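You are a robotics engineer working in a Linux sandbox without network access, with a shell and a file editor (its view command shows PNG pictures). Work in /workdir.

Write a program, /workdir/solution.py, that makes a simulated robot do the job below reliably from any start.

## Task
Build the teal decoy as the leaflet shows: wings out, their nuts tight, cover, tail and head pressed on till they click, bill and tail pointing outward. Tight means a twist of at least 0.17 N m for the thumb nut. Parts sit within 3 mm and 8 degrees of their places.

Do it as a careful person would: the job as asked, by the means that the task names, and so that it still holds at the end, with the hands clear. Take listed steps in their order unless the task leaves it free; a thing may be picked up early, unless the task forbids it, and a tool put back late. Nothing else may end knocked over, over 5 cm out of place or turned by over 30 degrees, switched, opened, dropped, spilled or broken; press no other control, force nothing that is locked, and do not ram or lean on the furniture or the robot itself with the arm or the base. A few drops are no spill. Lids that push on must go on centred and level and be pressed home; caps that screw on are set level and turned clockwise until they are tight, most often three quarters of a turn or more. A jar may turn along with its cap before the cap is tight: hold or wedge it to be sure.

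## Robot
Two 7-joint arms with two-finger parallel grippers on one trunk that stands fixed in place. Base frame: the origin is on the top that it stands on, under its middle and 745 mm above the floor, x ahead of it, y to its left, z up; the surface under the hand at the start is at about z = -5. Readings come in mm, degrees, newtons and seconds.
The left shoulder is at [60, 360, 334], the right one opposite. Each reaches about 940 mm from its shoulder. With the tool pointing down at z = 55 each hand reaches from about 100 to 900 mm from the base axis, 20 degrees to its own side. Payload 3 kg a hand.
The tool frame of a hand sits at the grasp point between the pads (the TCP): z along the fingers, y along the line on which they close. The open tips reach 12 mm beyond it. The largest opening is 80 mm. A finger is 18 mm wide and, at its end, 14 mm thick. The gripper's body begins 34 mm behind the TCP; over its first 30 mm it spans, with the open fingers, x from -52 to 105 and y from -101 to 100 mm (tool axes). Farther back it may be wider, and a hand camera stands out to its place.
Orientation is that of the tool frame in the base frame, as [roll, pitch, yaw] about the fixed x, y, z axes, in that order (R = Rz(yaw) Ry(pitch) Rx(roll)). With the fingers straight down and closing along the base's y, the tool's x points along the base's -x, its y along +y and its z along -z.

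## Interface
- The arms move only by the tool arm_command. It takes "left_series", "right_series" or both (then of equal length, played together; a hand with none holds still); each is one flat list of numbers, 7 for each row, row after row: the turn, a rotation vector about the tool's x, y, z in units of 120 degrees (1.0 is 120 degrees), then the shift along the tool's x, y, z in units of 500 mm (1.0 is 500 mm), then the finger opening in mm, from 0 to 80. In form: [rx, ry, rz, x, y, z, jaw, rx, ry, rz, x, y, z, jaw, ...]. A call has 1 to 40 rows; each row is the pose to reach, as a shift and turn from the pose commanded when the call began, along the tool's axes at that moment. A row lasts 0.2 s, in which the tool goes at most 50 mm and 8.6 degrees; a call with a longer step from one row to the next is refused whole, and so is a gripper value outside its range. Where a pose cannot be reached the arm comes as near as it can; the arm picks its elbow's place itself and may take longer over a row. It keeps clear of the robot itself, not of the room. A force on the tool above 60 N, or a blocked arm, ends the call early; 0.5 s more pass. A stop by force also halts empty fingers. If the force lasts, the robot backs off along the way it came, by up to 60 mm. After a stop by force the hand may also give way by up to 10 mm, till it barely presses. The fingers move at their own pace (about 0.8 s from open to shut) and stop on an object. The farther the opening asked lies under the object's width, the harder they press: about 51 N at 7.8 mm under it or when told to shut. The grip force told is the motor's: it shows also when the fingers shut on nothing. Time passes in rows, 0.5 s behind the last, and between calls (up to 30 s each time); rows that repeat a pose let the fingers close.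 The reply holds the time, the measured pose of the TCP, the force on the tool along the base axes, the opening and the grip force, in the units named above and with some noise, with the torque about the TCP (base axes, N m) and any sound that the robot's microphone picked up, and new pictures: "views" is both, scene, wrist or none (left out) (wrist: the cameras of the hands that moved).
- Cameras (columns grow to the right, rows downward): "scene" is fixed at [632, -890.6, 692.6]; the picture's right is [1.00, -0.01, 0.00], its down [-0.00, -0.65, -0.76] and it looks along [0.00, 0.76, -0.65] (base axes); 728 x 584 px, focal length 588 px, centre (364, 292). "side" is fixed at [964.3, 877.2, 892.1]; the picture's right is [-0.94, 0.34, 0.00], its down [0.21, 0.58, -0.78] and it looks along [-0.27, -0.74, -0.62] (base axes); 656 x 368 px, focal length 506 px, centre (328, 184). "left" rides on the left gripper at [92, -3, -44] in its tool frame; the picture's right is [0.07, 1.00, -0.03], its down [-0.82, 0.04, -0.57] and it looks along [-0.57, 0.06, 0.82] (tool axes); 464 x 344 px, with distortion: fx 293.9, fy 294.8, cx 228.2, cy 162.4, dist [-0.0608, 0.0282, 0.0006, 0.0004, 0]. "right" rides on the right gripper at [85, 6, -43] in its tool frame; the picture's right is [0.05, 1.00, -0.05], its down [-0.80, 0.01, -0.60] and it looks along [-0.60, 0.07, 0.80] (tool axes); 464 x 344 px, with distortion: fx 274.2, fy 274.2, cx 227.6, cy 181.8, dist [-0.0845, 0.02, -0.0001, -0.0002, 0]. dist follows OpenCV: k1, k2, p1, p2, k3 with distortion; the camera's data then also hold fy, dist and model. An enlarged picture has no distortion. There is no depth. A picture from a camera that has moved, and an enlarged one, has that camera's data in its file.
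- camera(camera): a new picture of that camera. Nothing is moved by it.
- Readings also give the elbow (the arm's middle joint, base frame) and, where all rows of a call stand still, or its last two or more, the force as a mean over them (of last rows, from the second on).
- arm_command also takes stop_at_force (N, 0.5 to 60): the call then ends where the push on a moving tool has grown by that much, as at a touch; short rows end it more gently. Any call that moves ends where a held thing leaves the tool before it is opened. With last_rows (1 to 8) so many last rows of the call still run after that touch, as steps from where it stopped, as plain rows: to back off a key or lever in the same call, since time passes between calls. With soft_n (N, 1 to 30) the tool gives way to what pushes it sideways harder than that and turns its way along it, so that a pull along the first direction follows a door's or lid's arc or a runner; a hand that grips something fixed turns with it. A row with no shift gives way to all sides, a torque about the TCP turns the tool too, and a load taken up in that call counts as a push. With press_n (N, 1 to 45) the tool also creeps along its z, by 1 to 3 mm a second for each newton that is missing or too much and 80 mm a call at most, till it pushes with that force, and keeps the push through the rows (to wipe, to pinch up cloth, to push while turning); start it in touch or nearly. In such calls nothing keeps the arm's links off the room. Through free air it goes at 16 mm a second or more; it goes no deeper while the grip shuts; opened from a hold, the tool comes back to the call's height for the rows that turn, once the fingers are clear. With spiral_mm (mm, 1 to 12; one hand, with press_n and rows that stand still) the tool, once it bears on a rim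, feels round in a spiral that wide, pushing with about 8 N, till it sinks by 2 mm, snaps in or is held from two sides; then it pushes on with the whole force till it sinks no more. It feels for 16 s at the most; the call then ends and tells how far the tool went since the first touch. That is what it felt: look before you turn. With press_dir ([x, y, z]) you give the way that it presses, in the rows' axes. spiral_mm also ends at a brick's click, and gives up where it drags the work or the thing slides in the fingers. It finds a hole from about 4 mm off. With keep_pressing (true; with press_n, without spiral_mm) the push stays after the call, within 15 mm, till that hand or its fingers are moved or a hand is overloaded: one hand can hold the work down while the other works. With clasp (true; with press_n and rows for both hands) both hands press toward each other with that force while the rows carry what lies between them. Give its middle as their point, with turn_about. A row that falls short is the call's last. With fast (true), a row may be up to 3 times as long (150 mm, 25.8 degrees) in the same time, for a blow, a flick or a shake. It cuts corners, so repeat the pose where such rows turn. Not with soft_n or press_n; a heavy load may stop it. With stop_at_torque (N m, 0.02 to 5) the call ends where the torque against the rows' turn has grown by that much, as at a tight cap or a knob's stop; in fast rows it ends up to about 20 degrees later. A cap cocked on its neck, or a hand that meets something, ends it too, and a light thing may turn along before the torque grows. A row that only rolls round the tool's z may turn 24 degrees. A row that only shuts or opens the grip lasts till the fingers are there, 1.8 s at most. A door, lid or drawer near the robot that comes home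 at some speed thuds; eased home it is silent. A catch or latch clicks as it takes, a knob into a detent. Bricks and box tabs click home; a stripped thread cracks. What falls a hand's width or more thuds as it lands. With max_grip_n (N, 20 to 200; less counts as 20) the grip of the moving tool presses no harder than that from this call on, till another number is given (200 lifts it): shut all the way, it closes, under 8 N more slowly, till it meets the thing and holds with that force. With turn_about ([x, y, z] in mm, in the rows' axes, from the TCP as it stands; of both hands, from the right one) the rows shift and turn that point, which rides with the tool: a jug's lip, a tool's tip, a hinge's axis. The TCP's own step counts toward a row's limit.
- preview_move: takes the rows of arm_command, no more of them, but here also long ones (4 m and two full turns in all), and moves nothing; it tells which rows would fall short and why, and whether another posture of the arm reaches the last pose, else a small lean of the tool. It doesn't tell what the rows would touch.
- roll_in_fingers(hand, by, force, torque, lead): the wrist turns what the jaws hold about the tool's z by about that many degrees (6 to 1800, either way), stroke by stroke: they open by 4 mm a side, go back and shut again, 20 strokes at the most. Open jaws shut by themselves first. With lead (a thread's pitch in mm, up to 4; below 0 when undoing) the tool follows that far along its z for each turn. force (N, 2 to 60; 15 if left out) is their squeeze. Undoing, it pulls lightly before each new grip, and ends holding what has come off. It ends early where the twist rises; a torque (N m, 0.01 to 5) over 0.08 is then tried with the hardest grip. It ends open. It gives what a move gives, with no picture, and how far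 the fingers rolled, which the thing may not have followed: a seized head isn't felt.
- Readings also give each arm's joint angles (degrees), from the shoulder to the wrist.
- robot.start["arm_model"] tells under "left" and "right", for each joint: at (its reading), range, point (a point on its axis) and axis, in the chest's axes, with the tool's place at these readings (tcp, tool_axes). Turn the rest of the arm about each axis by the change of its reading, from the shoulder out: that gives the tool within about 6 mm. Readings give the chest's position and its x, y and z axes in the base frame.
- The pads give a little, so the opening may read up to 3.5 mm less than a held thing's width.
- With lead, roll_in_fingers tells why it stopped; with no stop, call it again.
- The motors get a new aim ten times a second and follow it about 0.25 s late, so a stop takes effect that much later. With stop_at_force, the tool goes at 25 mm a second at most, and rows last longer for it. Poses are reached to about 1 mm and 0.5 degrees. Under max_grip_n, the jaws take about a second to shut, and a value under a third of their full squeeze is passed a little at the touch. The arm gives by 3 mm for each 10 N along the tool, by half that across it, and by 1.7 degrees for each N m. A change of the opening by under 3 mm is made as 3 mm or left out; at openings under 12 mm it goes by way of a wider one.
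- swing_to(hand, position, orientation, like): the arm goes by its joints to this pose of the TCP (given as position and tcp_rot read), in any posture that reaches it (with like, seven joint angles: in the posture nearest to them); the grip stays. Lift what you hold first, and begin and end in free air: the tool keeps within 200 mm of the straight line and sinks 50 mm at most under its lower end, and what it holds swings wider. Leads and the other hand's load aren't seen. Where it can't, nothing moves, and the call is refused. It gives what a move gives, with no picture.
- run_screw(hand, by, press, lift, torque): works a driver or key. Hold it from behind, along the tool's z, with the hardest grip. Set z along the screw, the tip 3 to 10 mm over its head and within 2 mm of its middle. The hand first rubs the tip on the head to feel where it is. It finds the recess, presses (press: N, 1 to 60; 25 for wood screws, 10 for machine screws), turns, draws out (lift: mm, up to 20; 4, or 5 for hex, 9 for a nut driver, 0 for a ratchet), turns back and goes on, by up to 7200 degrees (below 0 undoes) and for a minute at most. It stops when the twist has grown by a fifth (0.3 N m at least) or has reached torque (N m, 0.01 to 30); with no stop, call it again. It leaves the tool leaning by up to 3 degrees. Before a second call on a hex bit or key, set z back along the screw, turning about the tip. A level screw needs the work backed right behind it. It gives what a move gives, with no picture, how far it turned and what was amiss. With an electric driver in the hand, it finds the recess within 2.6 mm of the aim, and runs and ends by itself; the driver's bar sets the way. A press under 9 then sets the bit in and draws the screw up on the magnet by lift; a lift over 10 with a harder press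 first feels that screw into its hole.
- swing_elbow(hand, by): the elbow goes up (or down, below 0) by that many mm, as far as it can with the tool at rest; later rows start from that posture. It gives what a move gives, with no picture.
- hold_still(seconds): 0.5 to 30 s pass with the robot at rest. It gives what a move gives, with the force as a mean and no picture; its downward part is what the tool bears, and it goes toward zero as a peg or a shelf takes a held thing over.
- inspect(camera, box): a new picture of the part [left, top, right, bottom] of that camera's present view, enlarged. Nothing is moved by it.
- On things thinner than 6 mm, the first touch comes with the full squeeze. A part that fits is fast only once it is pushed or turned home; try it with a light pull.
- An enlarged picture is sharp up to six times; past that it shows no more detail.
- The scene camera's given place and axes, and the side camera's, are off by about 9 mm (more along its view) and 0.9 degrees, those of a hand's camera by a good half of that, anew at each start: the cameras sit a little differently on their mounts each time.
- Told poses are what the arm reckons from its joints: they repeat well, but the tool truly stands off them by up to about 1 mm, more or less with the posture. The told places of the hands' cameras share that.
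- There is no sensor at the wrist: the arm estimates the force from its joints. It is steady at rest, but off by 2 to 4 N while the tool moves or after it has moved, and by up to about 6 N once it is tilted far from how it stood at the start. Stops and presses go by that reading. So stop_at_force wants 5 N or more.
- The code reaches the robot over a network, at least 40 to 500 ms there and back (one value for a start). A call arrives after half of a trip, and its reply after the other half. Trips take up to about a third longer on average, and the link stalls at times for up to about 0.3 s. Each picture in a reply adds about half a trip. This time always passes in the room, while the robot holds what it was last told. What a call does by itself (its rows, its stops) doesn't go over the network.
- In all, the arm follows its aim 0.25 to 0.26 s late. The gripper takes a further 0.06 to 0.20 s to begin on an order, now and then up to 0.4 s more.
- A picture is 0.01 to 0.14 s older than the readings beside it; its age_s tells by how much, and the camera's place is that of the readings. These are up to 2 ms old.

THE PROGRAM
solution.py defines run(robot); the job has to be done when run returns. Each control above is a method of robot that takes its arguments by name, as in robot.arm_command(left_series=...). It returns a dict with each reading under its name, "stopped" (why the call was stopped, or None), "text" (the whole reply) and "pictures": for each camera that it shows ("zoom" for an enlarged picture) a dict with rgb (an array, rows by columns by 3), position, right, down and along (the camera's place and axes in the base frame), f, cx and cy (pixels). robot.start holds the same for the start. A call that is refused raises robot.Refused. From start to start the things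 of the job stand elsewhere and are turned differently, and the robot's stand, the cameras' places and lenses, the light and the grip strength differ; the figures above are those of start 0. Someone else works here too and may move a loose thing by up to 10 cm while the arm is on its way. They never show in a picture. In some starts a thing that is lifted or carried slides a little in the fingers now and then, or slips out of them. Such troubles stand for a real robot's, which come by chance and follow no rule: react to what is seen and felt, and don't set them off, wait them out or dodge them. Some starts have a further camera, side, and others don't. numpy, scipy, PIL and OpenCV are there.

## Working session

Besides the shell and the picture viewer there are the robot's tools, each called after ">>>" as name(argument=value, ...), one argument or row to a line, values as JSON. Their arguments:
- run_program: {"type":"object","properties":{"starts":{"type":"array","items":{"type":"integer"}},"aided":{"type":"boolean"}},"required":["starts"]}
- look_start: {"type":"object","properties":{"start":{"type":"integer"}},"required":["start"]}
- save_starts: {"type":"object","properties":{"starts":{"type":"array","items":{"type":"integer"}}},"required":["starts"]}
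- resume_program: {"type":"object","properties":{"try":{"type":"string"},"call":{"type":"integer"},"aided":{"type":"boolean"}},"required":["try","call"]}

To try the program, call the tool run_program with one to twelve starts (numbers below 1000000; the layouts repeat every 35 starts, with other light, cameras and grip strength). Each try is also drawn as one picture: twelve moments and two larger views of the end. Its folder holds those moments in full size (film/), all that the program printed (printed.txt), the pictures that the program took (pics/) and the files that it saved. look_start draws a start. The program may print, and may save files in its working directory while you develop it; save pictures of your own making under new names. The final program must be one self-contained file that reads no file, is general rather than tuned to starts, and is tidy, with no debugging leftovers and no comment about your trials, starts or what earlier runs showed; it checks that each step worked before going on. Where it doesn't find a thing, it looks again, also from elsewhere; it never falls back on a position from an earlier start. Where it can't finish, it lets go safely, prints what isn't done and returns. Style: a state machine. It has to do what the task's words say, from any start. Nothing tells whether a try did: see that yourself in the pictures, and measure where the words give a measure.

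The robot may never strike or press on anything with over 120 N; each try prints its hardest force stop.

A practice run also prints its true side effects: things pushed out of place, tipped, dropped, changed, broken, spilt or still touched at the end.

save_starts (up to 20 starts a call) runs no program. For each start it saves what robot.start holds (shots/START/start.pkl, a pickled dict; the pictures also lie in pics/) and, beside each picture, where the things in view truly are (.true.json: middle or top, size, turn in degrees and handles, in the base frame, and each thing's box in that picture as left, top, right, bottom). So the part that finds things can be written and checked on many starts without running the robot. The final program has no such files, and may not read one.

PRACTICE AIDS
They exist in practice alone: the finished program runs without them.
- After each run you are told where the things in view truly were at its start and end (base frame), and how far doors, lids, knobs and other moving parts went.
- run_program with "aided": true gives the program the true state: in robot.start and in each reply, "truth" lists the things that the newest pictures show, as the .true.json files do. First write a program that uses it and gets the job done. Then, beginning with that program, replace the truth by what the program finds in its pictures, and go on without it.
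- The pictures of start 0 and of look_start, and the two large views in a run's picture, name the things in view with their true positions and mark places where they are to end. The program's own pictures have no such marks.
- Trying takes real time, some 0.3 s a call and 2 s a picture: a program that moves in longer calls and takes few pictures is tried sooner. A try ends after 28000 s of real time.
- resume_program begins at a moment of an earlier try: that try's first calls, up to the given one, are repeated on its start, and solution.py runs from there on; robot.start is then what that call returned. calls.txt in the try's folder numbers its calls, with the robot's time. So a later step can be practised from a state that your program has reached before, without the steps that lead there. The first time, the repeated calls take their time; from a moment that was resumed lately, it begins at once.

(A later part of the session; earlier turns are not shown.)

>>> run_program(
  starts=[262,263,264,265,266,267,268,269],
)

```text
start 262: the program ran to its end; ended at 1603 s after 522 calls; force stops 0; side effects: none; picture: runs/042_start262/film.png
truly, at the start (base frame, mm): teal decoy body middle [603.0, 8.0, 48.0], turned -1.0 degrees; decoy battery pack middle [634.0, 290.0, 38.0], turned -53.0 degrees; wing motor middle [647.0, 433.0, 32.0], turned -97.0 degrees; remote receiver middle [649.0, 357.0, 27.0], turned -100.0 degrees; decoy wing middle [537.0, -314.0, 17.0], turned -107.0 degrees; decoy wing middle [580.0, -209.0, 16.0], turned 93.0 degrees; back cover middle [563.0, 359.0, 21.0], turned -174.0 degrees; thumb nut middle [661.0, -260.0, 18.0], turned -100.0 degrees; thumb nut middle [675.0, -328.0, 18.0], turned 175.0 degrees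; decoy tail middle [449.0, 363.0, 25.0], turned 124.0 degrees; decoy head middle [466.0, 264.0, 27.0], turned 175.0 degrees; wing board middle [584.0, -252.0, 7.0], turned 78.0 degrees; orange parts board middle [546.0, 336.0, 4.0], turned 91.0 degrees; decoy leaflet middle [205.0, -10.0, 131.0], turned 97.0 degrees
truly, at the end (base frame, mm): teal decoy body middle [602.0, 5.0, 48.0], turned -4.0 degrees; decoy battery pack middle [575.0, 7.0, 53.0], turned -4.0 degrees; wing motor middle [610.0, 4.0, 59.0], turned -4.0 degrees; remote receiver middle [641.0, 2.0, 64.0], turned -4.0 degrees; decoy wing middle [610.0, 123.0, 78.0], turned -4.0 degrees; decoy wing middle [593.0, -113.0, 78.0], turned -5.0 degrees; back cover middle [603.0, 5.0, 76.0], turned 176.0 degrees; thumb nut middle [597.0, 50.0, 93.0], turned -169.0 degrees; thumb nut middle [591.0, -39.0, 93.0], turned 133.0 degrees; decoy tail middle [715.0, -3.0, 79.0], turned -4.0 degrees; decoy head middle [496.0, 12.0, 96.0], turned -4.0 degrees; orange t-shirt middle [492.0, 707.0, 25.0], its own corners (two of the hem, then the upper outer ends) [[547.0, 584.0, 0.0], [501.0, 807.0, -1.0], [401.0, 695.0, 2.0], [455.0, 627.0, -1.0]], the middle of its top edge [413.0, 726.0, 11.0], 18% lying open; orange parts board middle [546.0, 336.0, 4.0], turned 91.0 degrees; wing board middle [584.0, -252.0, 7.0], turned 78.0 degrees
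Trouble: the battery slipped out of the left hand
Trouble: the battery slipped out of the left hand
The decoy is built.

start 263: the program ran to its end; ended at 3228 s after 1090 calls; force stops 0; side effects: none; picture: runs/042_start263/film.png
truly, at the start (base frame, mm): teal decoy body middle [476.0, 86.0, 39.0], turned 92.0 degrees; decoy battery pack middle [653.0, 225.0, 32.0], turned 167.0 degrees; wing motor middle [682.0, 472.0, 14.0], turned 98.0 degrees; remote receiver middle [644.0, 268.0, 22.0], turned -123.0 degrees; decoy wing middle [576.0, -267.0, 9.0], turned -84.0 degrees; decoy wing middle [548.0, -139.0, 9.0], turned 85.0 degrees; back cover middle [577.0, 362.0, 16.0], turned 15.0 degrees; thumb nut middle [719.0, -164.0, -1.0], turned 3.0 degrees; thumb nut middle [720.0, -286.0, -1.0], turned -38.0 degrees; decoy tail middle [470.0, 402.0, 19.0], turned 71.0 degrees; decoy head middle [488.0, 272.0, 22.0], turned -14.0 degrees; orange parts board middle [559.0, 338.0, -2.0], turned 79.0 degrees; wing board middle [582.0, -187.0, 1.0], turned 103.0 degrees; decoy leaflet middle [203.0, -2.0, 125.0], turned 86.0 degrees
truly, at the end (base frame, mm): teal decoy body middle [474.0, 91.0, 39.0], turned 129.0 degrees; decoy battery pack middle [490.0, 71.0, 44.0], turned 129.0 degrees; wing motor middle [468.0, 98.0, 49.0], turned 129.0 degrees; remote receiver middle [451.0, 119.0, 54.0], turned -51.0 degrees; decoy wing middle [387.0, 21.0, 68.0], turned 129.0 degrees; decoy wing middle [561.0, 161.0, 68.0], turned 128.0 degrees; back cover middle [473.0, 92.0, 65.0], turned -50.0 degrees; thumb nut middle [511.0, 112.0, 82.0], turned -178.0 degrees; thumb nut middle [446.0, 58.0, 82.0], turned 73.0 degrees; decoy tail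 middle [406.0, 174.0, 69.0], turned 130.0 degrees; decoy head middle [537.0, 13.0, 85.0], turned 129.0 degrees; orange t-shirt middle [493.0, 749.0, 20.0], its own corners (two of the hem, then the upper outer ends) [[548.0, 625.0, -6.0], [502.0, 848.0, -6.0], [401.0, 736.0, -4.0], [456.0, 668.0, -7.0]], the middle of its top edge [414.0, 768.0, 5.0], 18% lying open; orange parts board middle [559.0, 338.0, -2.0], turned 79.0 degrees
truly, parts that move: brown card box inner wall turns from 90 (shut) to 0 (open) degrees: -0 at the start, -0 to -0 on the way, -0 at the end
Trouble: the battery does not go into its place
Trouble: the right nut slipped out of the right hand
Trouble: there is no way to handle the right nut
Trouble: there is no way to handle the right nut
Trouble: there is no way to handle the right nut
Trouble: there is no way to handle the right nut
Trouble: the left nut slipped out of the right hand
Trouble: the left nut slipped out of the right hand
Trouble: the left nut is not where it was
Trouble: the left nut is not where it was
Trouble: the left nut is not where it was
Trouble: the left nut is not where it was
The decoy is built.

start 264: the program ran to its end; ended at 1634 s after 445 calls; force stops 0; side effects: none; picture: runs/042_start264/film.png
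truly, at the start (base frame, mm): teal decoy body middle [653.0, 22.0, 44.0], turned -155.0 degrees; decoy battery pack middle [691.0, 245.0, 35.0], turned 84.0 degrees; wing motor middle [594.0, 418.0, 18.0], turned -135.0 degrees; remote receiver middle [642.0, 233.0, 24.0], turned 137.0 degrees; decoy wing middle [586.0, -344.0, 13.0], turned 8.0 degrees; decoy wing middle [562.0, -215.0, 15.0], turned -83.0 degrees; back cover middle [571.0, 278.0, 18.0], turned -132.0 degrees; thumb nut middle [687.0, -351.0, 2.0], turned 22.0 degrees; thumb nut middle [687.0, -267.0, 15.0], turned -107.0 degrees; decoy tail middle [459.0, 282.0, 22.0], turned -161.0 degrees; decoy head middle [460.0, 182.0, 24.0], turned 105.0 degrees; wing board middle [599.0, -250.0, 5.0], turned 103.0 degrees; orange parts board middle [552.0, 287.0, 1.0], turned 105.0 degrees
truly, at the end (base frame, mm): teal decoy body middle [649.0, 15.0, 44.0], turned -164.0 degrees; decoy battery pack middle [676.0, 22.0, 49.0], turned 16.0 degrees; wing motor middle [641.0, 12.0, 55.0], turned 16.0 degrees; remote receiver middle [613.0, 4.0, 60.0], turned 16.0 degrees; decoy wing middle [681.0, -99.0, 75.0], turned -165.0 degrees; decoy wing middle [619.0, 128.0, 75.0], turned -165.0 degrees; back cover middle [649.0, 14.0, 72.0], turned -164.0 degrees; thumb nut middle [669.0, -26.0, 89.0], turned 26.0 degrees; thumb nut middle [645.0, 60.0, 89.0], turned -63.0 degrees; decoy tail middle [541.0, -16.0, 75.0], turned -165.0 degrees; decoy head middle [751.0, 43.0, 92.0], turned -164.0 degrees; orange t-shirt middle [459.0, 677.0, 22.0], its own corners (two of the hem, then the upper outer ends) [[519.0, 556.0, -4.0], [463.0, 777.0, -4.0], [367.0, 661.0, -1.0], [425.0, 596.0, -4.0]], the middle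 of its top edge [378.0, 692.0, 8.0], 18% lying open; orange parts board middle [552.0, 287.0, 1.0], turned 105.0 degrees; wing board middle [599.0, -250.0, 5.0], turned 103.0 degrees
Trouble: the body is not where it was
The decoy is built.

start 265: the program ran to its end; ended at 2000 s after 565 calls; force stops 0; side effects: none; picture: runs/042_start265/film.png
truly, at the start (base frame, mm): teal decoy body middle [627.0, 53.0, 39.0], turned 95.0 degrees; decoy battery pack middle [628.0, 327.0, 31.0], turned 179.0 degrees; wing motor middle [580.0, 450.0, 25.0], turned 132.0 degrees; remote receiver middle [575.0, 258.0, 20.0], turned 143.0 degrees; decoy wing middle [527.0, -234.0, 8.0], turned -74.0 degrees; decoy wing middle [680.0, -153.0, 2.0], turned -71.0 degrees; back cover middle [530.0, 367.0, 14.0], turned -99.0 degrees; thumb nut middle [640.0, -277.0, 9.0], turned 164.0 degrees; thumb nut middle [536.0, -163.0, 9.0], turned -125.0 degrees; decoy tail middle [427.0, 435.0, 18.0], turned 18.0 degrees; decoy head middle [430.0, 259.0, 16.0], turned -53.0 degrees; orange parts board middle [526.0, 358.0, -4.0], turned 87.0 degrees; wing board middle [567.0, -196.0, -2.0], turned 84.0 degrees
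truly, at the end (base frame, mm): teal decoy body middle [619.0, 51.0, 39.0], turned 96.0 degrees; decoy battery pack middle [622.0, 24.0, 44.0], turned 96.0 degrees; wing motor middle [618.0, 60.0, 50.0], turned 96.0 degrees; remote receiver middle [616.0, 89.0, 55.0], turned 96.0 degrees; decoy wing middle [503.0, 40.0, 70.0], turned 95.0 degrees; decoy wing middle [736.0, 63.0, 70.0], turned 95.0 degrees; back cover middle [619.0, 52.0, 67.0], turned -84.0 degrees; thumb nut middle [576.0, 39.0, 84.0], turned -21.0 degrees; thumb nut middle [664.0, 48.0, 84.0], turned -19.0 degrees; decoy tail middle [608.0, 163.0, 71.0], turned 95.0 degrees; decoy head middle [630.0, -54.0, 87.0], turned 96.0 degrees; orange t-shirt middle [446.0, 711.0, 18.0], its own corners (two of the hem, then the upper outer ends) [[506.0, 590.0, -8.0], [450.0, 811.0, -9.0], [354.0, 695.0, -6.0], [412.0, 630.0, -9.0]], the middle of its top edge [365.0, 727.0, 3.0], 18% lying open; orange parts board middle [526.0, 358.0, -4.0], turned 87.0 degrees
Trouble: the battery slipped out of the left hand
Trouble: the battery slipped out of the left hand
Trouble: the battery does not go into its place
The decoy is built.

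start 266: the program ran to its end; ended at 1795 s after 490 calls; force stops 0; side effects: none; picture: runs/042_start266/film.png
truly, at the start (base frame, mm): teal decoy body middle [659.0, 60.0, 39.0], turned 91.0 degrees; decoy battery pack middle [664.0, 436.0, 31.0], turned -86.0 degrees; wing motor middle [693.0, 340.0, 26.0], turned 0.0 degrees; remote receiver middle [736.0, 405.0, 9.0], turned -172.0 degrees; decoy wing middle [540.0, -294.0, 11.0], turned -172.0 degrees; decoy wing middle [460.0, -180.0, 11.0], turned -91.0 degrees; back cover middle [573.0, 332.0, 15.0], turned -176.0 degrees; thumb nut middle [555.0, -91.0, 11.0], turned 63.0 degrees; thumb nut middle [622.0, -165.0, 11.0], turned 112.0 degrees; decoy tail middle [477.0, 409.0, 19.0], turned 132.0 degrees; decoy head middle [493.0, 322.0, 22.0], turned 115.0 degrees; wing board middle [531.0, -210.0, 1.0], turned 122.0 degrees; orange parts board middle [576.0, 352.0, -2.0], turned 96.0 degrees; decoy leaflet middle [203.0, -37.0, 124.0], turned 94.0 degrees
truly, at the end (base frame, mm): teal decoy body middle [657.0, 43.0, 39.0], turned 68.0 degrees; decoy battery pack middle [647.0, 18.0, 44.0], turned -112.0 degrees; wing motor middle [660.0, 51.0, 49.0], turned -112.0 degrees; remote receiver middle [671.0, 77.0, 54.0], turned 68.0 degrees; decoy wing middle [552.0, 85.0, 68.0], turned 68.0 degrees; decoy wing middle [762.0, 0.0, 68.0], turned 68.0 degrees; back cover middle [657.0, 43.0, 66.0], turned -112.0 degrees; thumb nut middle [694.0, 20.0, 82.0], turned -112.0 degrees; thumb nut middle [615.0, 51.0, 82.0], turned -176.0 degrees; decoy tail middle [697.0, 143.0, 69.0], turned 68.0 degrees; decoy head middle [619.0, -51.0, 85.0], turned 68.0 degrees; orange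 t-shirt middle [554.0, 736.0, 19.0], its own corners (two of the hem, then the upper outer ends) [[598.0, 608.0, -7.0], [571.0, 835.0, -7.0], [461.0, 731.0, -5.0], [510.0, 659.0, -7.0]], the middle of its top edge [476.0, 762.0, 4.0], 18% lying open; orange parts board middle [576.0, 352.0, -2.0], turned 96.0 degrees
Trouble: the body is not where it was
Trouble: the body is not where it was
The decoy is built.

start 267: the program ran to its end; ended at 1747 s after 543 calls; force stops 0; side effects: none; picture: runs/042_start267/film.png
truly, at the start (base frame, mm): teal decoy body middle [555.0, 21.0, 43.0], turned -168.0 degrees; decoy battery pack middle [634.0, 384.0, 34.0], turned 13.0 degrees; wing motor middle [686.0, 482.0, 11.0], turned -84.0 degrees; remote receiver middle [549.0, 461.0, 23.0], turned -123.0 degrees; decoy wing middle [546.0, -301.0, 14.0], turned 105.0 degrees; decoy wing middle [561.0, -188.0, 14.0], turned -121.0 degrees; back cover middle [542.0, 379.0, 17.0], turned -50.0 degrees; thumb nut middle [696.0, -280.0, 14.0], turned 88.0 degrees; thumb nut middle [687.0, -166.0, 14.0], turned 159.0 degrees; decoy tail middle [381.0, 406.0, 21.0], turned 65.0 degrees; decoy head middle [530.0, 199.0, 13.0], turned -153.0 degrees; wing board middle [590.0, -220.0, 4.0], turned 91.0 degrees; orange parts board middle [509.0, 376.0, 0.0], turned 111.0 degrees; decoy leaflet middle [167.0, -3.0, 127.0], turned 93.0 degrees
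truly, at the end (base frame, mm): teal decoy body middle [552.0, 20.0, 43.0], turned -171.0 degrees; decoy battery pack middle [579.0, 25.0, 48.0], turned -171.0 degrees; wing motor middle [544.0, 19.0, 53.0], turned -171.0 degrees; remote receiver middle [515.0, 14.0, 58.0], turned 9.0 degrees; decoy wing middle [571.0, -93.0, 73.0], turned -171.0 degrees; decoy wing middle [535.0, 134.0, 73.0], turned -171.0 degrees; back cover middle [551.0, 20.0, 70.0], turned -171.0 degrees; thumb nut middle [553.0, 64.0, 87.0], turned 119.0 degrees; thumb nut middle [567.0, -21.0, 87.0], turned 161.0 degrees; decoy tail middle [443.0, 2.0, 73.0], turned -171.0 degrees; decoy head middle [654.0, 37.0, 90.0], turned -170.0 degrees; orange t-shirt middle [431.0, 727.0, 22.0], its own corners (two of the hem, then the upper outer ends) [[489.0, 605.0, -4.0], [437.0, 827.0, -4.0], [339.0, 712.0, -2.0], [396.0, 646.0, -5.0]], the middle of its top edge [351.0, 744.0, 7.0], 18% lying open; orange parts board middle [509.0, 376.0, 0.0], turned 111.0 degrees
Trouble: the right nut is not where it was
The decoy is built.

start 268: the program ran to its end; ended at 1831 s after 485 calls; force stops 0; side effects: none; picture: runs/042_start268/film.png
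truly, at the start (base frame, mm): teal decoy body middle [569.0, 6.0, 39.0], turned 168.0 degrees; decoy battery pack middle [640.0, 182.0, 31.0], turned -51.0 degrees; wing motor middle [719.0, 420.0, 5.0], turned -70.0 degrees; remote receiver middle [661.0, 379.0, 21.0], turned 61.0 degrees; decoy wing middle [519.0, -285.0, 11.0], turned 101.0 degrees; decoy wing middle [544.0, -180.0, 10.0], turned -111.0 degrees; back cover middle [550.0, 274.0, 15.0], turned 145.0 degrees; thumb nut middle [670.0, -336.0, 11.0], turned -51.0 degrees; thumb nut middle [633.0, -362.0, -1.0], turned 101.0 degrees; decoy tail middle [547.0, 368.0, 19.0], turned -37.0 degrees; decoy head middle [553.0, 191.0, 19.0], turned -168.0 degrees; wing board middle [554.0, -247.0, 1.0], turned 89.0 degrees; orange parts board middle [598.0, 296.0, -2.0], turned 73.0 degrees
truly, at the end (base frame, mm): teal decoy body middle [565.0, 7.0, 39.0], turned 157.0 degrees; decoy battery pack middle [590.0, -3.0, 44.0], turned -23.0 degrees; wing motor middle [558.0, 11.0, 49.0], turned 157.0 degrees; remote receiver middle [532.0, 21.0, 54.0], turned 157.0 degrees; decoy wing middle [522.0, -96.0, 68.0], turned 157.0 degrees; decoy wing middle [609.0, 110.0, 68.0], turned 157.0 degrees; back cover middle [565.0, 7.0, 65.0], turned 157.0 degrees; thumb nut middle [589.0, 43.0, 82.0], turned 57.0 degrees; thumb nut middle [556.0, -35.0, 82.0], turned 171.0 degrees; decoy tail middle [467.0, 48.0, 69.0], turned 158.0 degrees; decoy head middle [658.0, -32.0, 84.0], turned 157.0 degrees; orange t-shirt middle [568.0, 687.0, 20.0], its own corners (two of the hem, then the upper outer ends) [[607.0, 557.0, -6.0], [590.0, 785.0, -6.0], [476.0, 686.0, -4.0], [521.0, 612.0, -7.0]], the middle of its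 top edge [492.0, 716.0, 5.0], 18% lying open; orange parts board middle [598.0, 296.0, -2.0], turned 73.0 degrees; wing board middle [554.0, -247.0, 1.0], turned 89.0 degrees
Trouble: the body is not where it was
The decoy is built.

start 269: the program ran to its end; ended at 1787 s after 521 calls; force stops 0; side effects: none; picture: runs/042_start269/film.png
truly, at the start (base frame, mm): teal decoy body middle [602.0, -12.0, 44.0], turned 172.0 degrees; decoy battery pack middle [651.0, 367.0, 36.0], turned -179.0 degrees; wing motor middle [697.0, 230.0, 30.0], turned 112.0 degrees; remote receiver middle [726.0, 275.0, 25.0], turned 112.0 degrees; decoy wing middle [715.0, -377.0, 10.0], turned -53.0 degrees; decoy wing middle [555.0, -262.0, 17.0], turned -168.0 degrees; back cover middle [612.0, 307.0, 20.0], turned 74.0 degrees; thumb nut middle [570.0, -377.0, 17.0], turned 161.0 degrees; thumb nut middle [719.0, -205.0, 4.0], turned 72.0 degrees; decoy tail middle [493.0, 313.0, 23.0], turned 45.0 degrees; decoy head middle [532.0, 217.0, 39.0], turned -88.0 degrees; wing board middle [587.0, -289.0, 7.0], turned 99.0 degrees; orange parts board middle [603.0, 286.0, 3.0], turned 97.0 degrees; decoy leaflet middle [211.0, -25.0, 130.0], turned 85.0 degrees
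truly, at the end (base frame, mm): teal decoy body middle [601.0, -12.0, 44.0], turned 170.0 degrees; decoy battery pack middle [627.0, -17.0, 49.0], turned 170.0 degrees; wing motor middle [593.0, -11.0, 54.0], turned 170.0 degrees; remote receiver middle [566.0, -6.0, 59.0], turned 170.0 degrees; decoy wing middle [581.0, -122.0, 73.0], turned 169.0 degrees; decoy wing middle [621.0, 98.0, 73.0], turned 169.0 degrees; back cover middle [600.0, -12.0, 70.0], turned 170.0 degrees; thumb nut middle [601.0, -55.0, 87.0], turned 27.0 degrees; thumb nut middle [616.0, 28.0, 87.0], turned 94.0 degrees; decoy tail middle [495.0, 6.0, 74.0], turned 171.0 degrees; decoy head middle [700.0, -29.0, 90.0], turned 170.0 degrees; orange t-shirt middle [548.0, 642.0, 25.0], its own corners (two of the hem, then the upper outer ends) [[593.0, 514.0, -1.0], [565.0, 740.0, -1.0], [455.0, 636.0, 1.0], [504.0, 564.0, -2.0]], the middle of its top edge [470.0, 667.0, 10.0], 18% lying open; wing board middle [588.0, -288.0, 7.0], turned 99.0 degrees; orange parts board middle [603.0, 286.0, 3.0], turned 97.0 degrees
The decoy is built.
```

View /workdir/runs/042_start263/film.png

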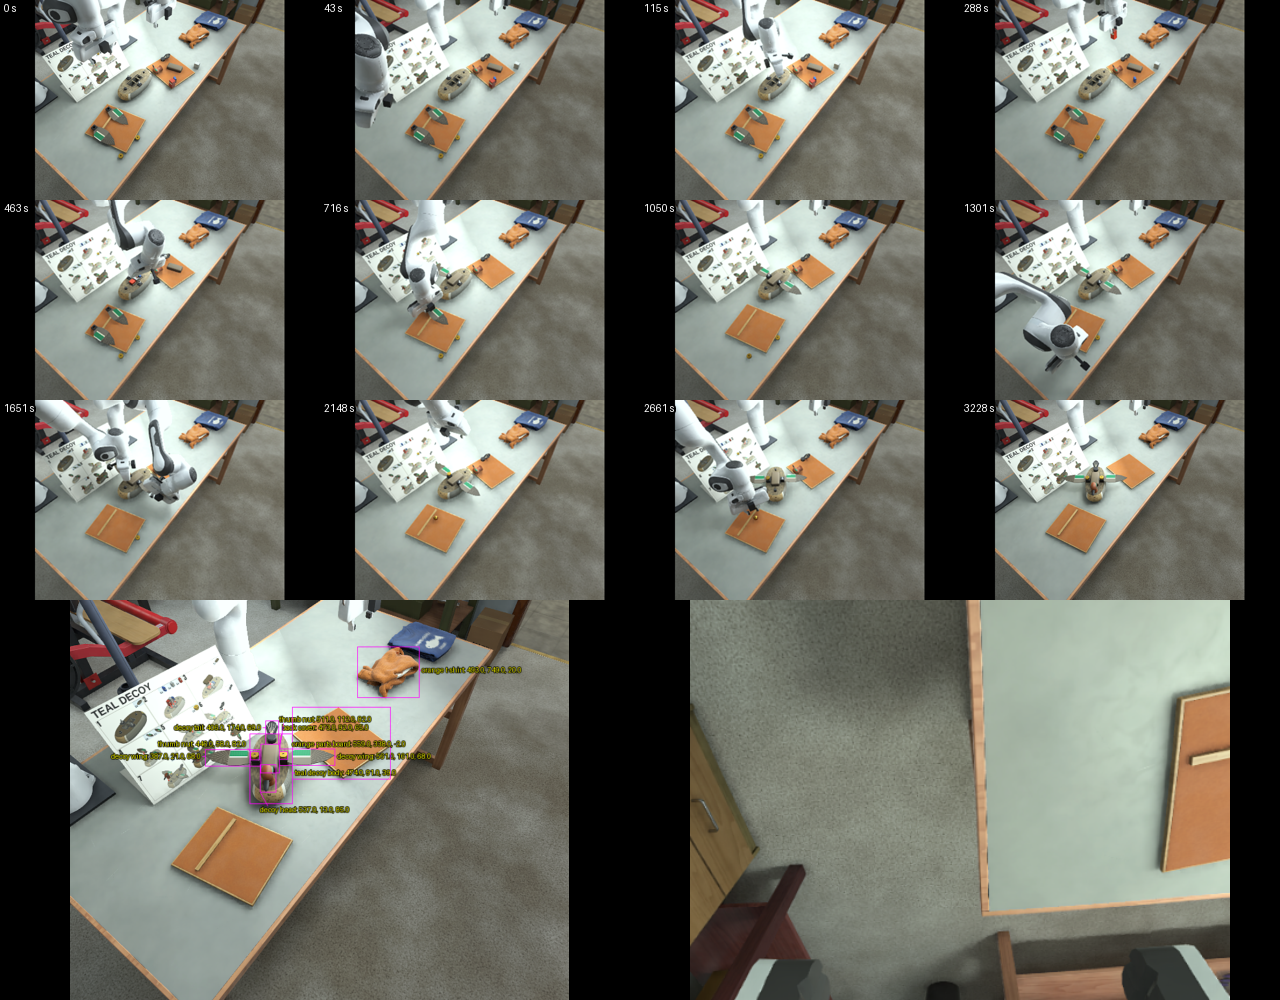

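```bash
cd /workdir && ls runs/042_start263/pics | wc -l && ls runs/042_start263/pics | head -12 && awk '{printf "%s:%s:%s ", $1, int($2), substr($4,1,3)}' runs/042_start263/calls.txt | fold -w 220 | sed -n 12,60p; cat dev/pics.py
```

```text
1018
000_left.json
000_left.png
000_right.json
000_right.png
000_scene.json
000_scene.png
000_side.json
000_side.png
001_left.json
001_left.png
002_right.json
002_right.png
6:621:arm 217:629:arm 218:632:arm 219:636:arm 220:636:ins 221:637:ins 222:639:arm 223:644:arm 224:645:arm 225:647:arm 226:651:arm 227:654:arm 228:654:ins 229:660:arm 230:661:ins 231:679:arm 232:681:swi 233:687:arm 234:68
8:ins 235:694:arm 236:694:ins 237:700:arm 238:702:swi 239:709:arm 240:709:ins 241:710:arm 242:713:arm 243:715:arm 244:716:arm 245:720:arm 246:727:arm 247:728:ins 248:728:ins 249:730:arm 250:735:arm 251:737:arm 252:738:ar
m 253:745:arm 254:748:arm 255:748:ins 256:755:arm 257:755:ins 258:760:arm 259:760:ins 260:766:arm 261:766:ins 262:771:arm 263:771:ins 264:772:arm 265:776:arm 266:777:arm 267:779:arm 268:784:arm 269:785:swi 270:792:arm 27
1:792:ins 272:798:arm 273:798:ins 274:806:arm 275:809:arm 276:809:ins 277:817:arm 278:824:arm 279:829:arm 280:829:ins 281:829:ins 282:830:ins 283:830:ins 284:834:arm 285:834:ins 286:834:ins 287:835:ins 288:835:ins 289:83
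8:arm 290:839:ins 291:839:ins 292:840:ins 293:840:ins 294:844:arm 295:845:swi 296:851:arm 297:851:ins 298:851:ins 299:852:ins 300:852:ins 301:855:arm 302:856:ins 303:856:ins 304:856:ins 305:857:ins 306:860:arm 307:861:in
s 308:861:ins 309:861:ins 310:862:ins 311:873:arm 312:874:ins 313:880:arm 314:880:ins 315:895:arm 316:896:swi 317:903:arm 318:903:ins 319:910:arm 320:910:ins 321:917:arm 322:922:arm 323:922:ins 324:927:arm 325:927:ins 32
6:927:ins 327:928:ins 328:928:ins 329:931:arm 330:932:ins 331:932:ins 332:933:ins 333:933:ins 334:936:arm 335:937:ins 336:937:ins 337:937:ins 338:938:ins 339:942:arm 340:947:arm 341:947:ins 342:947:ins 343:948:ins 344:94
8:ins 345:951:arm 346:951:ins 347:952:ins 348:952:ins 349:953:ins 350:956:arm 351:956:ins 352:957:ins 353:957:ins 354:958:ins 355:969:arm 356:969:ins 357:976:arm 358:976:ins 359:994:arm 360:996:arm 361:997:swi 362:1004:a
rm 363:1004:ins 364:1011:arm 365:1011:ins 366:1018:arm 367:1023:arm 368:1023:ins 369:1030:arm 370:1035:arm 371:1035:ins 372:1035:ins 373:1036:ins 374:1036:ins 375:1039:arm 376:1040:ins 377:1040:ins 378:1041:ins 379:1041:
ins 380:1044:arm 381:1045:ins 382:1045:ins 383:1045:ins 384:1046:ins 385:1050:arm 386:1054:arm 387:1055:ins 388:1055:ins 389:1056:ins 390:1056:ins 391:1059:arm 392:1059:ins 393:1060:ins 394:1060:ins 395:1061:ins 396:1064
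:arm 397:1064:ins 398:1065:ins 399:1065:ins 400:1066:ins 401:1077:arm 402:1077:ins 403:1084:arm 404:1084:ins 405:1099:arm 406:1101:swi 407:1108:arm 408:1108:ins 409:1114:arm 410:1115:ins 411:1122:arm 412:1127:arm 413:112
7:ins 414:1134:arm 415:1139:arm 416:1139:ins 417:1139:ins 418:1140:ins 419:1140:ins 420:1144:arm 421:1144:ins 422:1144:ins 423:1145:ins 424:1145:ins 425:1149:arm 426:1149:ins 427:1149:ins 428:1150:ins 429:1150:ins 430:11
53:arm 431:1158:arm 432:1159:ins 433:1159:ins 434:1159:ins 435:1160:ins 436:1163:arm 437:1164:ins 438:1164:ins 439:1165:ins 440:1165:ins 441:1168:arm 442:1169:ins 443:1169:ins 444:1169:ins 445:1170:ins 446:1182:arm 447:1
182:ins 448:1188:arm 449:1189:ins 450:1208:arm 451:1209:arm 452:1211:swi 453:1217:arm 454:1217:ins 455:1224:arm 456:1224:ins 457:1232:arm 458:1236:arm 459:1237:ins 460:1241:arm 461:1242:ins 462:1242:ins 463:1243:ins 464:
1243:ins 465:1247:arm 466:1247:ins 467:1247:ins 468:1248:ins 469:1248:ins 470:1252:arm 471:1252:ins 472:1252:ins 473:1253:ins 474:1253:ins 475:1256:arm 476:1261:arm 477:1262:ins 478:1262:ins 479:1262:ins 480:1263:ins 481
:1267:arm 482:1267:ins 483:1268:ins 484:1268:ins 485:1269:ins 486:1272:arm 487:1272:ins 488:1273:ins 489:1273:ins 490:1273:ins 491:1294:arm 492:1294:ins 493:1300:arm 494:1301:ins 495:1310:arm 496:1310:ins 497:1311:arm 49
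8:1314:arm 499:1316:arm 500:1317:arm 501:1319:arm 502:1327:arm 503:1333:arm 504:1333:ins 505:1334:ins 506:1336:arm 507:1340:arm 508:1342:arm 509:1343:arm 510:1345:arm 511:1352:arm 512:1354:swi 513:1362:arm 514:1369:arm 5
15:1370:ins 516:1370:ins 517:1372:arm 518:1377:arm 519:1383:arm 520:1428:rol 521:1429:arm 522:1482:rol 523:1483:arm 524:1513:rol 525:1514:arm 526:1519:arm 527:1528:arm 528:1531:swi 529:1539:arm 530:1539:ins 531:1545:arm 
532:1545:ins 533:1568:arm 534:1575:arm 535:1577:arm 536:1582:arm 537:1585:arm 538:1587:arm 539:1595:rol 540:1597:arm 541:1605:rol 542:1607:arm 543:1615:rol 544:1617:arm 545:1624:rol 546:1626:arm 547:1634:rol 548:1636:arm
 549:1651:rol 550:1652:arm 551:1667:rol 552:1669:arm 553:1683:rol 554:1684:arm 555:1690:arm 556:1691:arm 557:1694:arm 558:1694:ins 559:1700:arm 560:1701:ins 561:1705:arm 562:1705:ins 563:1712:arm 564:1712:ins 565:1716:ar
m 566:1716:ins 567:1717:arm 568:1720:arm 569:1722:arm 570:1723:arm 571:1725:arm 572:1730:arm 573:1732:swi 574:1738:arm 575:1738:ins 576:1745:arm 577:1745:ins 578:1750:arm 579:1758:arm 580:1762:arm 581:1762:ins 582:1771:a
rm 583:1776:arm 584:1776:ins 585:1777:ins 586:1777:ins 587:1778:ins 588:1781:arm 589:1781:ins 590:1781:ins 591:1782:ins 592:1782:ins 593:1786:arm 594:1786:ins 595:1787:ins 596:1787:ins 597:1787:ins 598:1791:arm 599:1793:
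swi 600:1798:arm 601:1799:ins 602:1799:ins 603:1799:ins 604:1800:ins 605:1803:arm 606:1803:ins 607:1804:ins 608:1804:ins 609:1805:ins 610:1808:arm 611:1808:ins 612:1809:ins 613:1809:ins 614:1810:ins 615:1821:arm 616:1821
:ins 617:1827:arm 618:1827:ins 619:1836:arm 620:1839:arm 621:1841:swi 622:1846:arm 623:1846:ins 624:1847:arm 625:1850:arm 626:1852:arm 627:1853:arm 628:1855:arm 629:1860:arm 630:1865:arm 631:1866:ins 632:1872:arm 633:187
2:ins 634:1880:arm 635:1884:arm 636:1885:ins 637:1894:arm 638:1900:arm 639:1900:ins 640:1900:ins 641:1901:ins 642:1901:ins 643:1905:arm 644:1905:ins 645:1905:ins 646:1906:ins 647:1906:ins 648:1910:arm 649:1910:ins 650:19
10:ins 651:1911:ins 652:1911:ins 653:1914:arm 654:1916:swi 655:1921:arm 656:1921:ins 657:1922:ins 658:1922:ins 659:1923:ins 660:1926:arm 661:1927:ins 662:1927:ins 663:1928:ins 664:1928:ins 665:1931:arm 666:1932:ins 667:1
932:ins 668:1933:ins 669:1933:ins 670:1966:arm 671:1966:ins 672:1972:arm 673:1972:ins 674:1980:arm 675:1985:arm 676:1985:ins 677:1998:arm 678:2000:swi 679:2005:arm 680:2005:ins 681:2012:arm 682:2012:ins 683:2020:arm 684:
2024:arm 685:2025:ins 686:2034:arm 687:2038:arm 688:2039:ins 689:2039:ins 690:2039:ins 691:2040:ins 692:2043:arm 693:2043:ins 694:2044:ins 695:2044:ins 696:2045:ins 697:2048:arm 698:2048:ins 699:2049:ins 700:2049:ins 701
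:2050:ins 702:2054:arm 703:2058:arm 704:2059:ins 705:2059:ins 706:2059:ins 707:2060:ins 708:2063:arm 709:2063:ins 710:2064:ins 711:2064:ins 712:2064:ins 713:2068:arm 714:2068:ins 715:2069:ins 716:2069:ins 717:2069:ins 71
8:2104:arm 719:2104:ins 720:2111:arm 721:2111:ins 722:2119:arm 723:2122:arm 724:2123:swi 725:2128:arm 726:2128:ins 727:2142:arm 728:2148:arm 729:2148:ins 730:2154:arm 731:2155:ins 732:2162:arm 733:2167:arm 734:2167:ins 7
35:2176:arm 736:2183:arm 737:2183:ins 738:2183:ins 739:2184:ins 740:2184:ins 741:2188:arm 742:2188:ins 743:2189:ins 744:2189:ins 745:2190:ins 746:2193:arm 747:2193:ins 748:2194:ins 749:2194:ins 750:2195:ins 751:2198:arm 
752:2199:ins 753:2199:ins 754:2200:ins 755:2200:ins 756:2203:arm 757:2204:ins 758:2204:ins 759:2204:ins 760:2205:ins 761:2209:arm 762:2210:swi 763:2216:arm 764:2216:ins 765:2216:ins 766:2217:ins 767:2217:ins 768:2222:arm
 769:2222:ins 770:2222:ins 771:2223:ins 772:2223:ins 773:2226:arm 774:2227:ins 775:2227:ins 776:2227:ins 777:2228:ins 778:2232:arm 779:2232:ins 780:2232:ins 781:2233:ins 782:2233:ins 783:2237:arm 784:2238:ins 785:2238:in
s 786:2238:ins 787:2239:ins 788:2273:arm 789:2273:ins 790:2278:arm 791:2279:ins 792:2287:arm 793:2291:arm 794:2292:ins 795:2304:arm 796:2306:swi 797:2311:arm 798:2312:ins 799:2318:arm 800:2318:ins 801:2326:arm 802:2330:a
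rm 803:2331:ins 804:2340:arm 805:2343:arm 806:2350:arm 807:2351:arm 808:2354:arm 809:2356:arm 810:2359:arm 811:2360:arm 812:2361:arm 813:2369:arm 814:2370:swi 815:2375:arm 816:2375:ins 817:2382:arm 818:2383:ins 819:2387:
arm 820:2387:ins 821:2397:arm 822:2397:ins 823:2397:ins 824:2398:ins 825:2398:ins 826:2403:arm 827:2404:swi 828:2408:arm 829:2408:ins 830:2408:ins 831:2409:ins 832:2409:ins 833:2412:arm 834:2413:ins 835:2413:ins 836:2414
:ins 837:2414:ins 838:2418:arm 839:2418:ins 840:2418:ins 841:2419:ins 842:2419:ins 843:2422:arm 844:2422:ins 845:2423:ins 846:2423:ins 847:2424:ins 848:2427:arm 849:2432:arm 850:2432:ins 851:2433:ins 852:2433:ins 853:243
4:ins 854:2437:arm 855:2437:ins 856:2438:ins 857:2438:ins 858:2438:ins 859:2442:arm 860:2442:ins 861:2443:ins 862:2443:ins 863:2443:ins 864:2447:arm 865:2447:ins 866:2448:ins 867:2448:ins 868:2449:ins 869:2451:arm 870:24
52:ins 871:2452:ins 872:2453:ins 873:2453:ins 874:2489:arm 875:2489:ins 876:2495:arm 877:2496:ins 878:2503:arm 879:2508:arm 880:2508:ins 881:2521:arm 882:2523:swi 883:2528:arm 884:2528:ins 885:2535:arm 886:2536:ins 887:2
540:arm 888:2541:ins 889:2550:arm 890:2551:ins 891:2551:ins 892:2551:ins 893:2552:ins 894:2555:arm 895:2556:ins 896:2556:ins 897:2556:ins 898:2557:ins 899:2560:arm 900:2561:ins 901:2561:ins 902:2561:ins 903:2562:ins 904:
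2566:arm 905:2566:ins 906:2566:ins 907:2567:ins 908:2567:ins 909:2570:arm 910:2571:ins 911:2571:ins 912:2572:ins 913:2572:ins 914:2576:arm 915:2580:arm 916:2581:ins 917:2581:ins 918:2582:ins 919:2582:ins 920:2586:arm 921
:2586:ins 922:2586:ins 923:2587:ins 924:2587:ins 925:2590:arm 926:2591:ins 927:2591:ins 928:2592:ins 929:2592:ins 930:2595:arm 931:2596:ins 932:2596:ins 933:2597:ins 934:2597:ins 935:2601:arm 936:2601:ins 937:2601:ins 93
8:2602:ins 939:2602:ins 940:2638:arm 941:2638:ins 942:2644:arm 943:2644:ins 944:2656:arm 945:2661:arm 946:2661:ins 947:2662:arm 948:2665:arm 949:2667:arm 950:2668:arm 951:2675:arm 952:2679:arm 953:2680:arm 954:2682:arm 9
55:2687:arm 956:2687:ins 957:2693:arm 958:2694:ins 959:2702:arm 960:2702:ins 961:2703:arm 962:2706:arm 963:2708:arm 964:2709:arm 965:2713:arm 966:2719:arm 967:2719:ins 968:2719:ins 969:2722:arm 970:2726:arm 971:2732:arm 
972:2777:rol 973:2778:arm 974:2832:rol 975:2833:arm 976:2851:rol 977:2852:arm 978:2857:arm 979:2860:arm 980:2860:ins 981:2867:arm 982:2867:ins 983:2875:arm 984:2883:arm 985:2886:arm 986:2894:arm 987:2896:arm 988:2898:arm
 989:2905:rol 990:2907:arm 991:2914:rol 992:2916:arm 993:2922:rol 994:2924:arm 995:2931:rol 996:2933:arm 997:2940:rol 998:2942:arm 999:2949:rol 1000:2951:arm 1001:2958:rol 1002:2960:arm 1003:2967:rol 1004:2969:arm 1005:2
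975:rol 1006:2978:arm 1007:2991:rol 1008:2992:arm 1009:3006:rol 1010:3008:arm 1011:3016:arm 1012:3017:arm 1013:3025:arm 1014:3027:arm 1015:3029:swi 1016:3036:arm 1017:3036:ins 1018:3042:arm 1019:3043:ins 1020:3049:arm 10
21:3049:ins 1022:3055:arm 1023:3055:ins 1024:3061:arm 1025:3061:ins 1026:3062:arm 1027:3065:arm 1028:3067:arm 1029:3068:arm 1030:3072:arm 1031:3080:arm 1032:3080:ins 1033:3084:arm 1034:3084:ins 1035:3085:ins 1036:3088:ar
m 1037:3091:arm 1038:3093:arm 1039:3094:arm 1040:3095:arm 1041:3096:arm 1042:3098:arm 1043:3099:arm 1044:3105:arm 1045:3109:arm 1046:3109:ins 1047:3115:arm 1048:3116:ins 1049:3119:arm 1050:3120:ins 1051:3126:arm 1052:312
import sys,pickle,cv2,numpy as np
run='runs/'+sys.argv[1]; R=[tuple(map(int,a.split('-'))) for a in sys.argv[2:]]
f=open(run+'/log.pkl','rb'); k=-1; ims=[]
while k<R[-1][1]:
    n,kw,r=pickle.load(f)
    if n=='refused': continue
    k+=1
    if n=='inspect' and any(a<=k<=b for a,b in R):
        im=cv2.imdecode(r['pictures']['zoom']['rgb'],1)[:,:,::-1]; s=min(400/im.shape[1],300/im.shape[0]); im=cv2.resize(im,None,fx=s,fy=s,interpolation=cv2.INTER_AREA)
        im=np.pad(im,((0,301-im.shape[0]),(0,401-im.shape[1]),(0,0))).copy(); cv2.putText(im,str(k),(5,20),0,.6,(0,255,255),2); ims.append(im)
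ims+=[ims[0]*0]*(-len(ims)%3)
cv2.imwrite('tmp/v.png',np.vstack([np.hstack(ims[i:i+3]) for i in range(0,len(ims),3)]))
```

```bash
cd /workdir && cat > dev/pics2.py <<'EOF'
import sys,glob,cv2,numpy as np
run='runs/'+sys.argv[1]
calls=[int(l.split()[0]) for l in open(run+'/calls.txt') if 'inspect' in l]
files=sorted(glob.glob(run+'/pics/*_zoom.png'),key=lambda f:int(f.split('/')[-1].split('_')[0]))
print(len(calls),len(files))
m=dict(zip(calls,files)); ims=[]
for k in map(int,sys.argv[2:]):
    print(k,m[k],end='; ')
    im=cv2.imread(m[k]); s=min(400/im.shape[1],300/im.shape[0]); im=cv2.resize(im,None,fx=s,fy=s,interpolation=cv2.INTER_AREA)
    im=np.pad(im,((0,301-im.shape[0]),(0,401-im.shape[1]),(0,0))).copy(); cv2.putText(im,str(k),(5,20),0,.6,(0,255,255),2); ims.append(im)
ims+=[ims[0]*0]*(-len(ims)%3)
cv2.imwrite('tmp/v.png',np.vstack([np.hstack(ims[i:i+3]) for i in range(0,len(ims),3)]))
EOF
python3 dev/pics2.py 042_start263 312 314 356 402 447 492 671 673 676 941 943 946; cat runs/042_start263/pics/$(ls runs/042_start263/pics | grep zoom.json | sed -n 200p)
```

```text
503 503
312 runs/042_start263/pics/357_zoom.png; 314 runs/042_start263/pics/359_zoom.png; 356 runs/042_start263/pics/403_zoom.png; 402 runs/042_start263/pics/451_zoom.png; 447 runs/042_start263/pics/498_zoom.png; 492 runs/042_start263/pics/544_zoom.png; 671 runs/042_start263/pics/731_zoom.png; 673 runs/042_start263/pics/733_zoom.png; 676 runs/042_start263/pics/736_zoom.png; 941 runs/042_start263/pics/1006_zoom.png; 943 runs/042_start263/pics/1008_zoom.png; 946 runs/042_start263/pics/1012_zoom.png; {"position": [449.0, -300.6, 398.6], "right": [-0.003, 1.0, 0.0008], "down": [0.9263, 0.0025, 0.3768], "along": [0.3768, 0.0019, -0.9263], "f": 556.2, "cx": 470.2, "cy": 338.0, "age_s": 0.049}
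```

View /workdir/tmp/v.png

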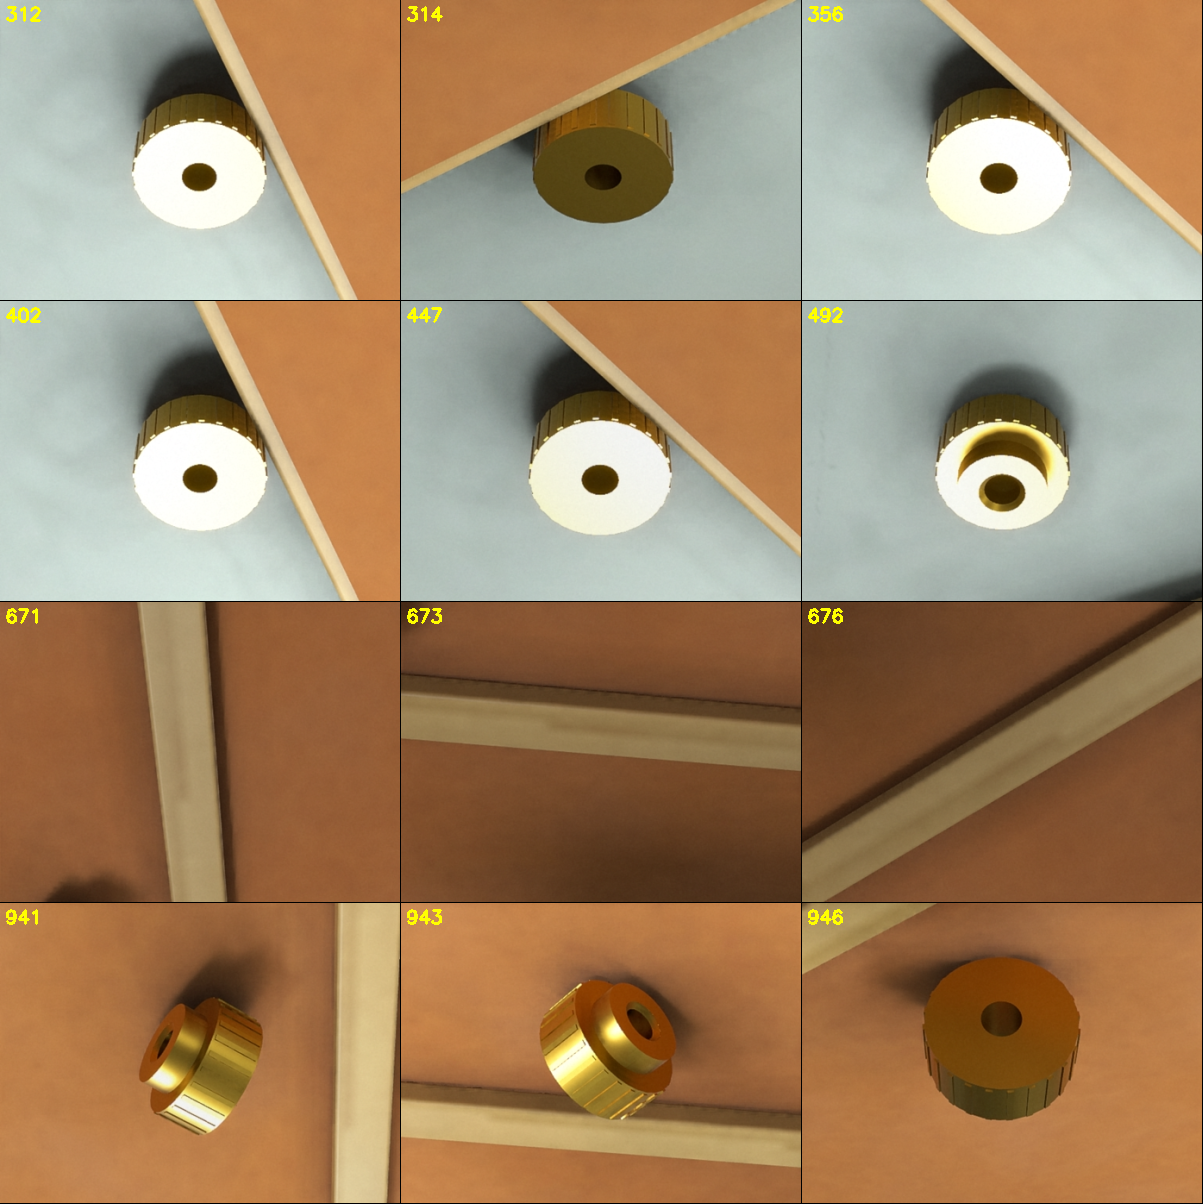

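```bash
cd /workdir && md5sum solution.py && awk '{printf "%s:%s ", $1, substr($4,1,3)}' runs/042_start263/calls.txt | cut -c1-520; cat dev/st.py; cat runs/042_start263/pics/002_right.json; grep -n "DEV" src/f_find.py
```

```text
01620a5d83b8eb11d47b55a36948c440  solution.py
1:cam 2:cam 3:arm 4:swi 5:arm 6:ins 7:ins 8:ins 9:ins 10:arm 11:ins 12:ins 13:ins 14:ins 15:arm 16:ins 17:ins 18:ins 19:ins 20:arm 21:arm 22:ins 23:ins 24:ins 25:ins 26:arm 27:ins 28:ins 29:ins 30:ins 31:arm 32:ins 33:ins 34:ins 35:ins 36:arm 37:ins 38:arm 39:ins 40:arm 41:swi 42:arm 43:arm 44:ins 45:arm 46:ins 47:arm 48:ins 49:arm 50:ins 51:arm 52:arm 53:ins 54:arm 55:ins 56:arm 57:ins 58:arm 59:ins 60:arm 61:ins 62:arm 63:ins 64:arm 65:ins 66:arm 67:ins 68:arm 69:ins 70:arm 71:arm 72:arm 73:arm 74:arm 75:arm 76:a
from env import *
def restore(path):
    R=pickle.load(open(path,'rb')); run=os.path.dirname(path); L=load(run,False)
    class F:
        class Refused(Exception): pass
        start=pickle.load(open(run+'/log.pkl','rb'))[2]
        def camera(s,camera): return s.start
    for v in F.start['pictures'].values(): v['rgb']=cv2.imdecode(v['rgb'],1)
    job=Job(F()); b=job.bench
    b.body,b.table,b.base,b.parts,b.fixtures,b.spots,job.leaflet=R['body'],R['table'],bare_body(R['scale']),kit(R['scale']),R['fixtures'],R['spots'],R['leaflet']
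    for a,m in zip(b.arms,R['mounts']): a.mount[:]=m
    for p,(T,m) in zip(b.parts,R['parts']): p.pose,p.mounted=T,m
    for n,kw,r in [l for l in L[1:] if l[0]!='refused'][:R['n']]: b.arms[0].readings.update(r)
    if int(run.split('/')[-1][:3])<37:
        from scipy.spatial import Delaunay
        G=cell_places(b.table)[::8,::8].reshape(-1,3); G=G[Delaunay(np.vstack([b.spots[:,:2],carry(b.body,FOOT)[:,:2]])).find_simplex(G[:,:2])>=0]
        G=G[cdist(G[:,:2],b.spots[:,:2]).min(1)>1]; b.spots=np.vstack([b.spots,np.c_[G,np.zeros(len(G))]])
    return job,b,L
def topview(b,path='tmp/v.png',extra=()):
    im=np.full((600,1300,3),255,np.uint8); px=lambda P:np.c_[650-P[:,1],850-P[:,0]].astype(np.int32)
    for (u,v),r in zip(px(b.spots),b.spots[:,3]):
        if r>0: cv2.circle(im,(int(u),int(v)),int(1+r/12),(0,170,0) if r>50 else (150,220,150),-1)
    for u,v in px(b.fixtures[::3]): cv2.circle(im,(int(u),int(v)),0,(0,140,255))
    for k,(sh,T) in enumerate(b.things()+list(extra)):
        for s in sh.solids: cv2.polylines(im,[cv2.convexHull(px(carry(T,s.rings.reshape(-1,3))))],True,(0,0,0) if k<len(b.things()) else (0,0,255))
    cv2.imwrite(path,cv2.resize(im,None,fx=.75,fy=.75,interpolation=cv2.INTER_AREA))
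{"position": [386.3, -84.3, 406.5], "right": [0.0194, 0.9996, 0.0214], "down": [0.8565, -0.0277, 0.5154], "along": [0.5158, 0.0084, -0.8567], "f": 292.7, "cx": 234.3, "cy": 167.0, "fy": 292.3, "dist": [-0.0885, 0.0359, 0.0003, -0.0002, 0], "model": "radial", "age_s": 0.032}
```

>>> save_starts(
  starts=[263],
)

```text
shots/263: start.pkl, pics/000_scene.true.json, pics/000_right.true.json, pics/000_left.true.json, pics/000_side.true.json
```

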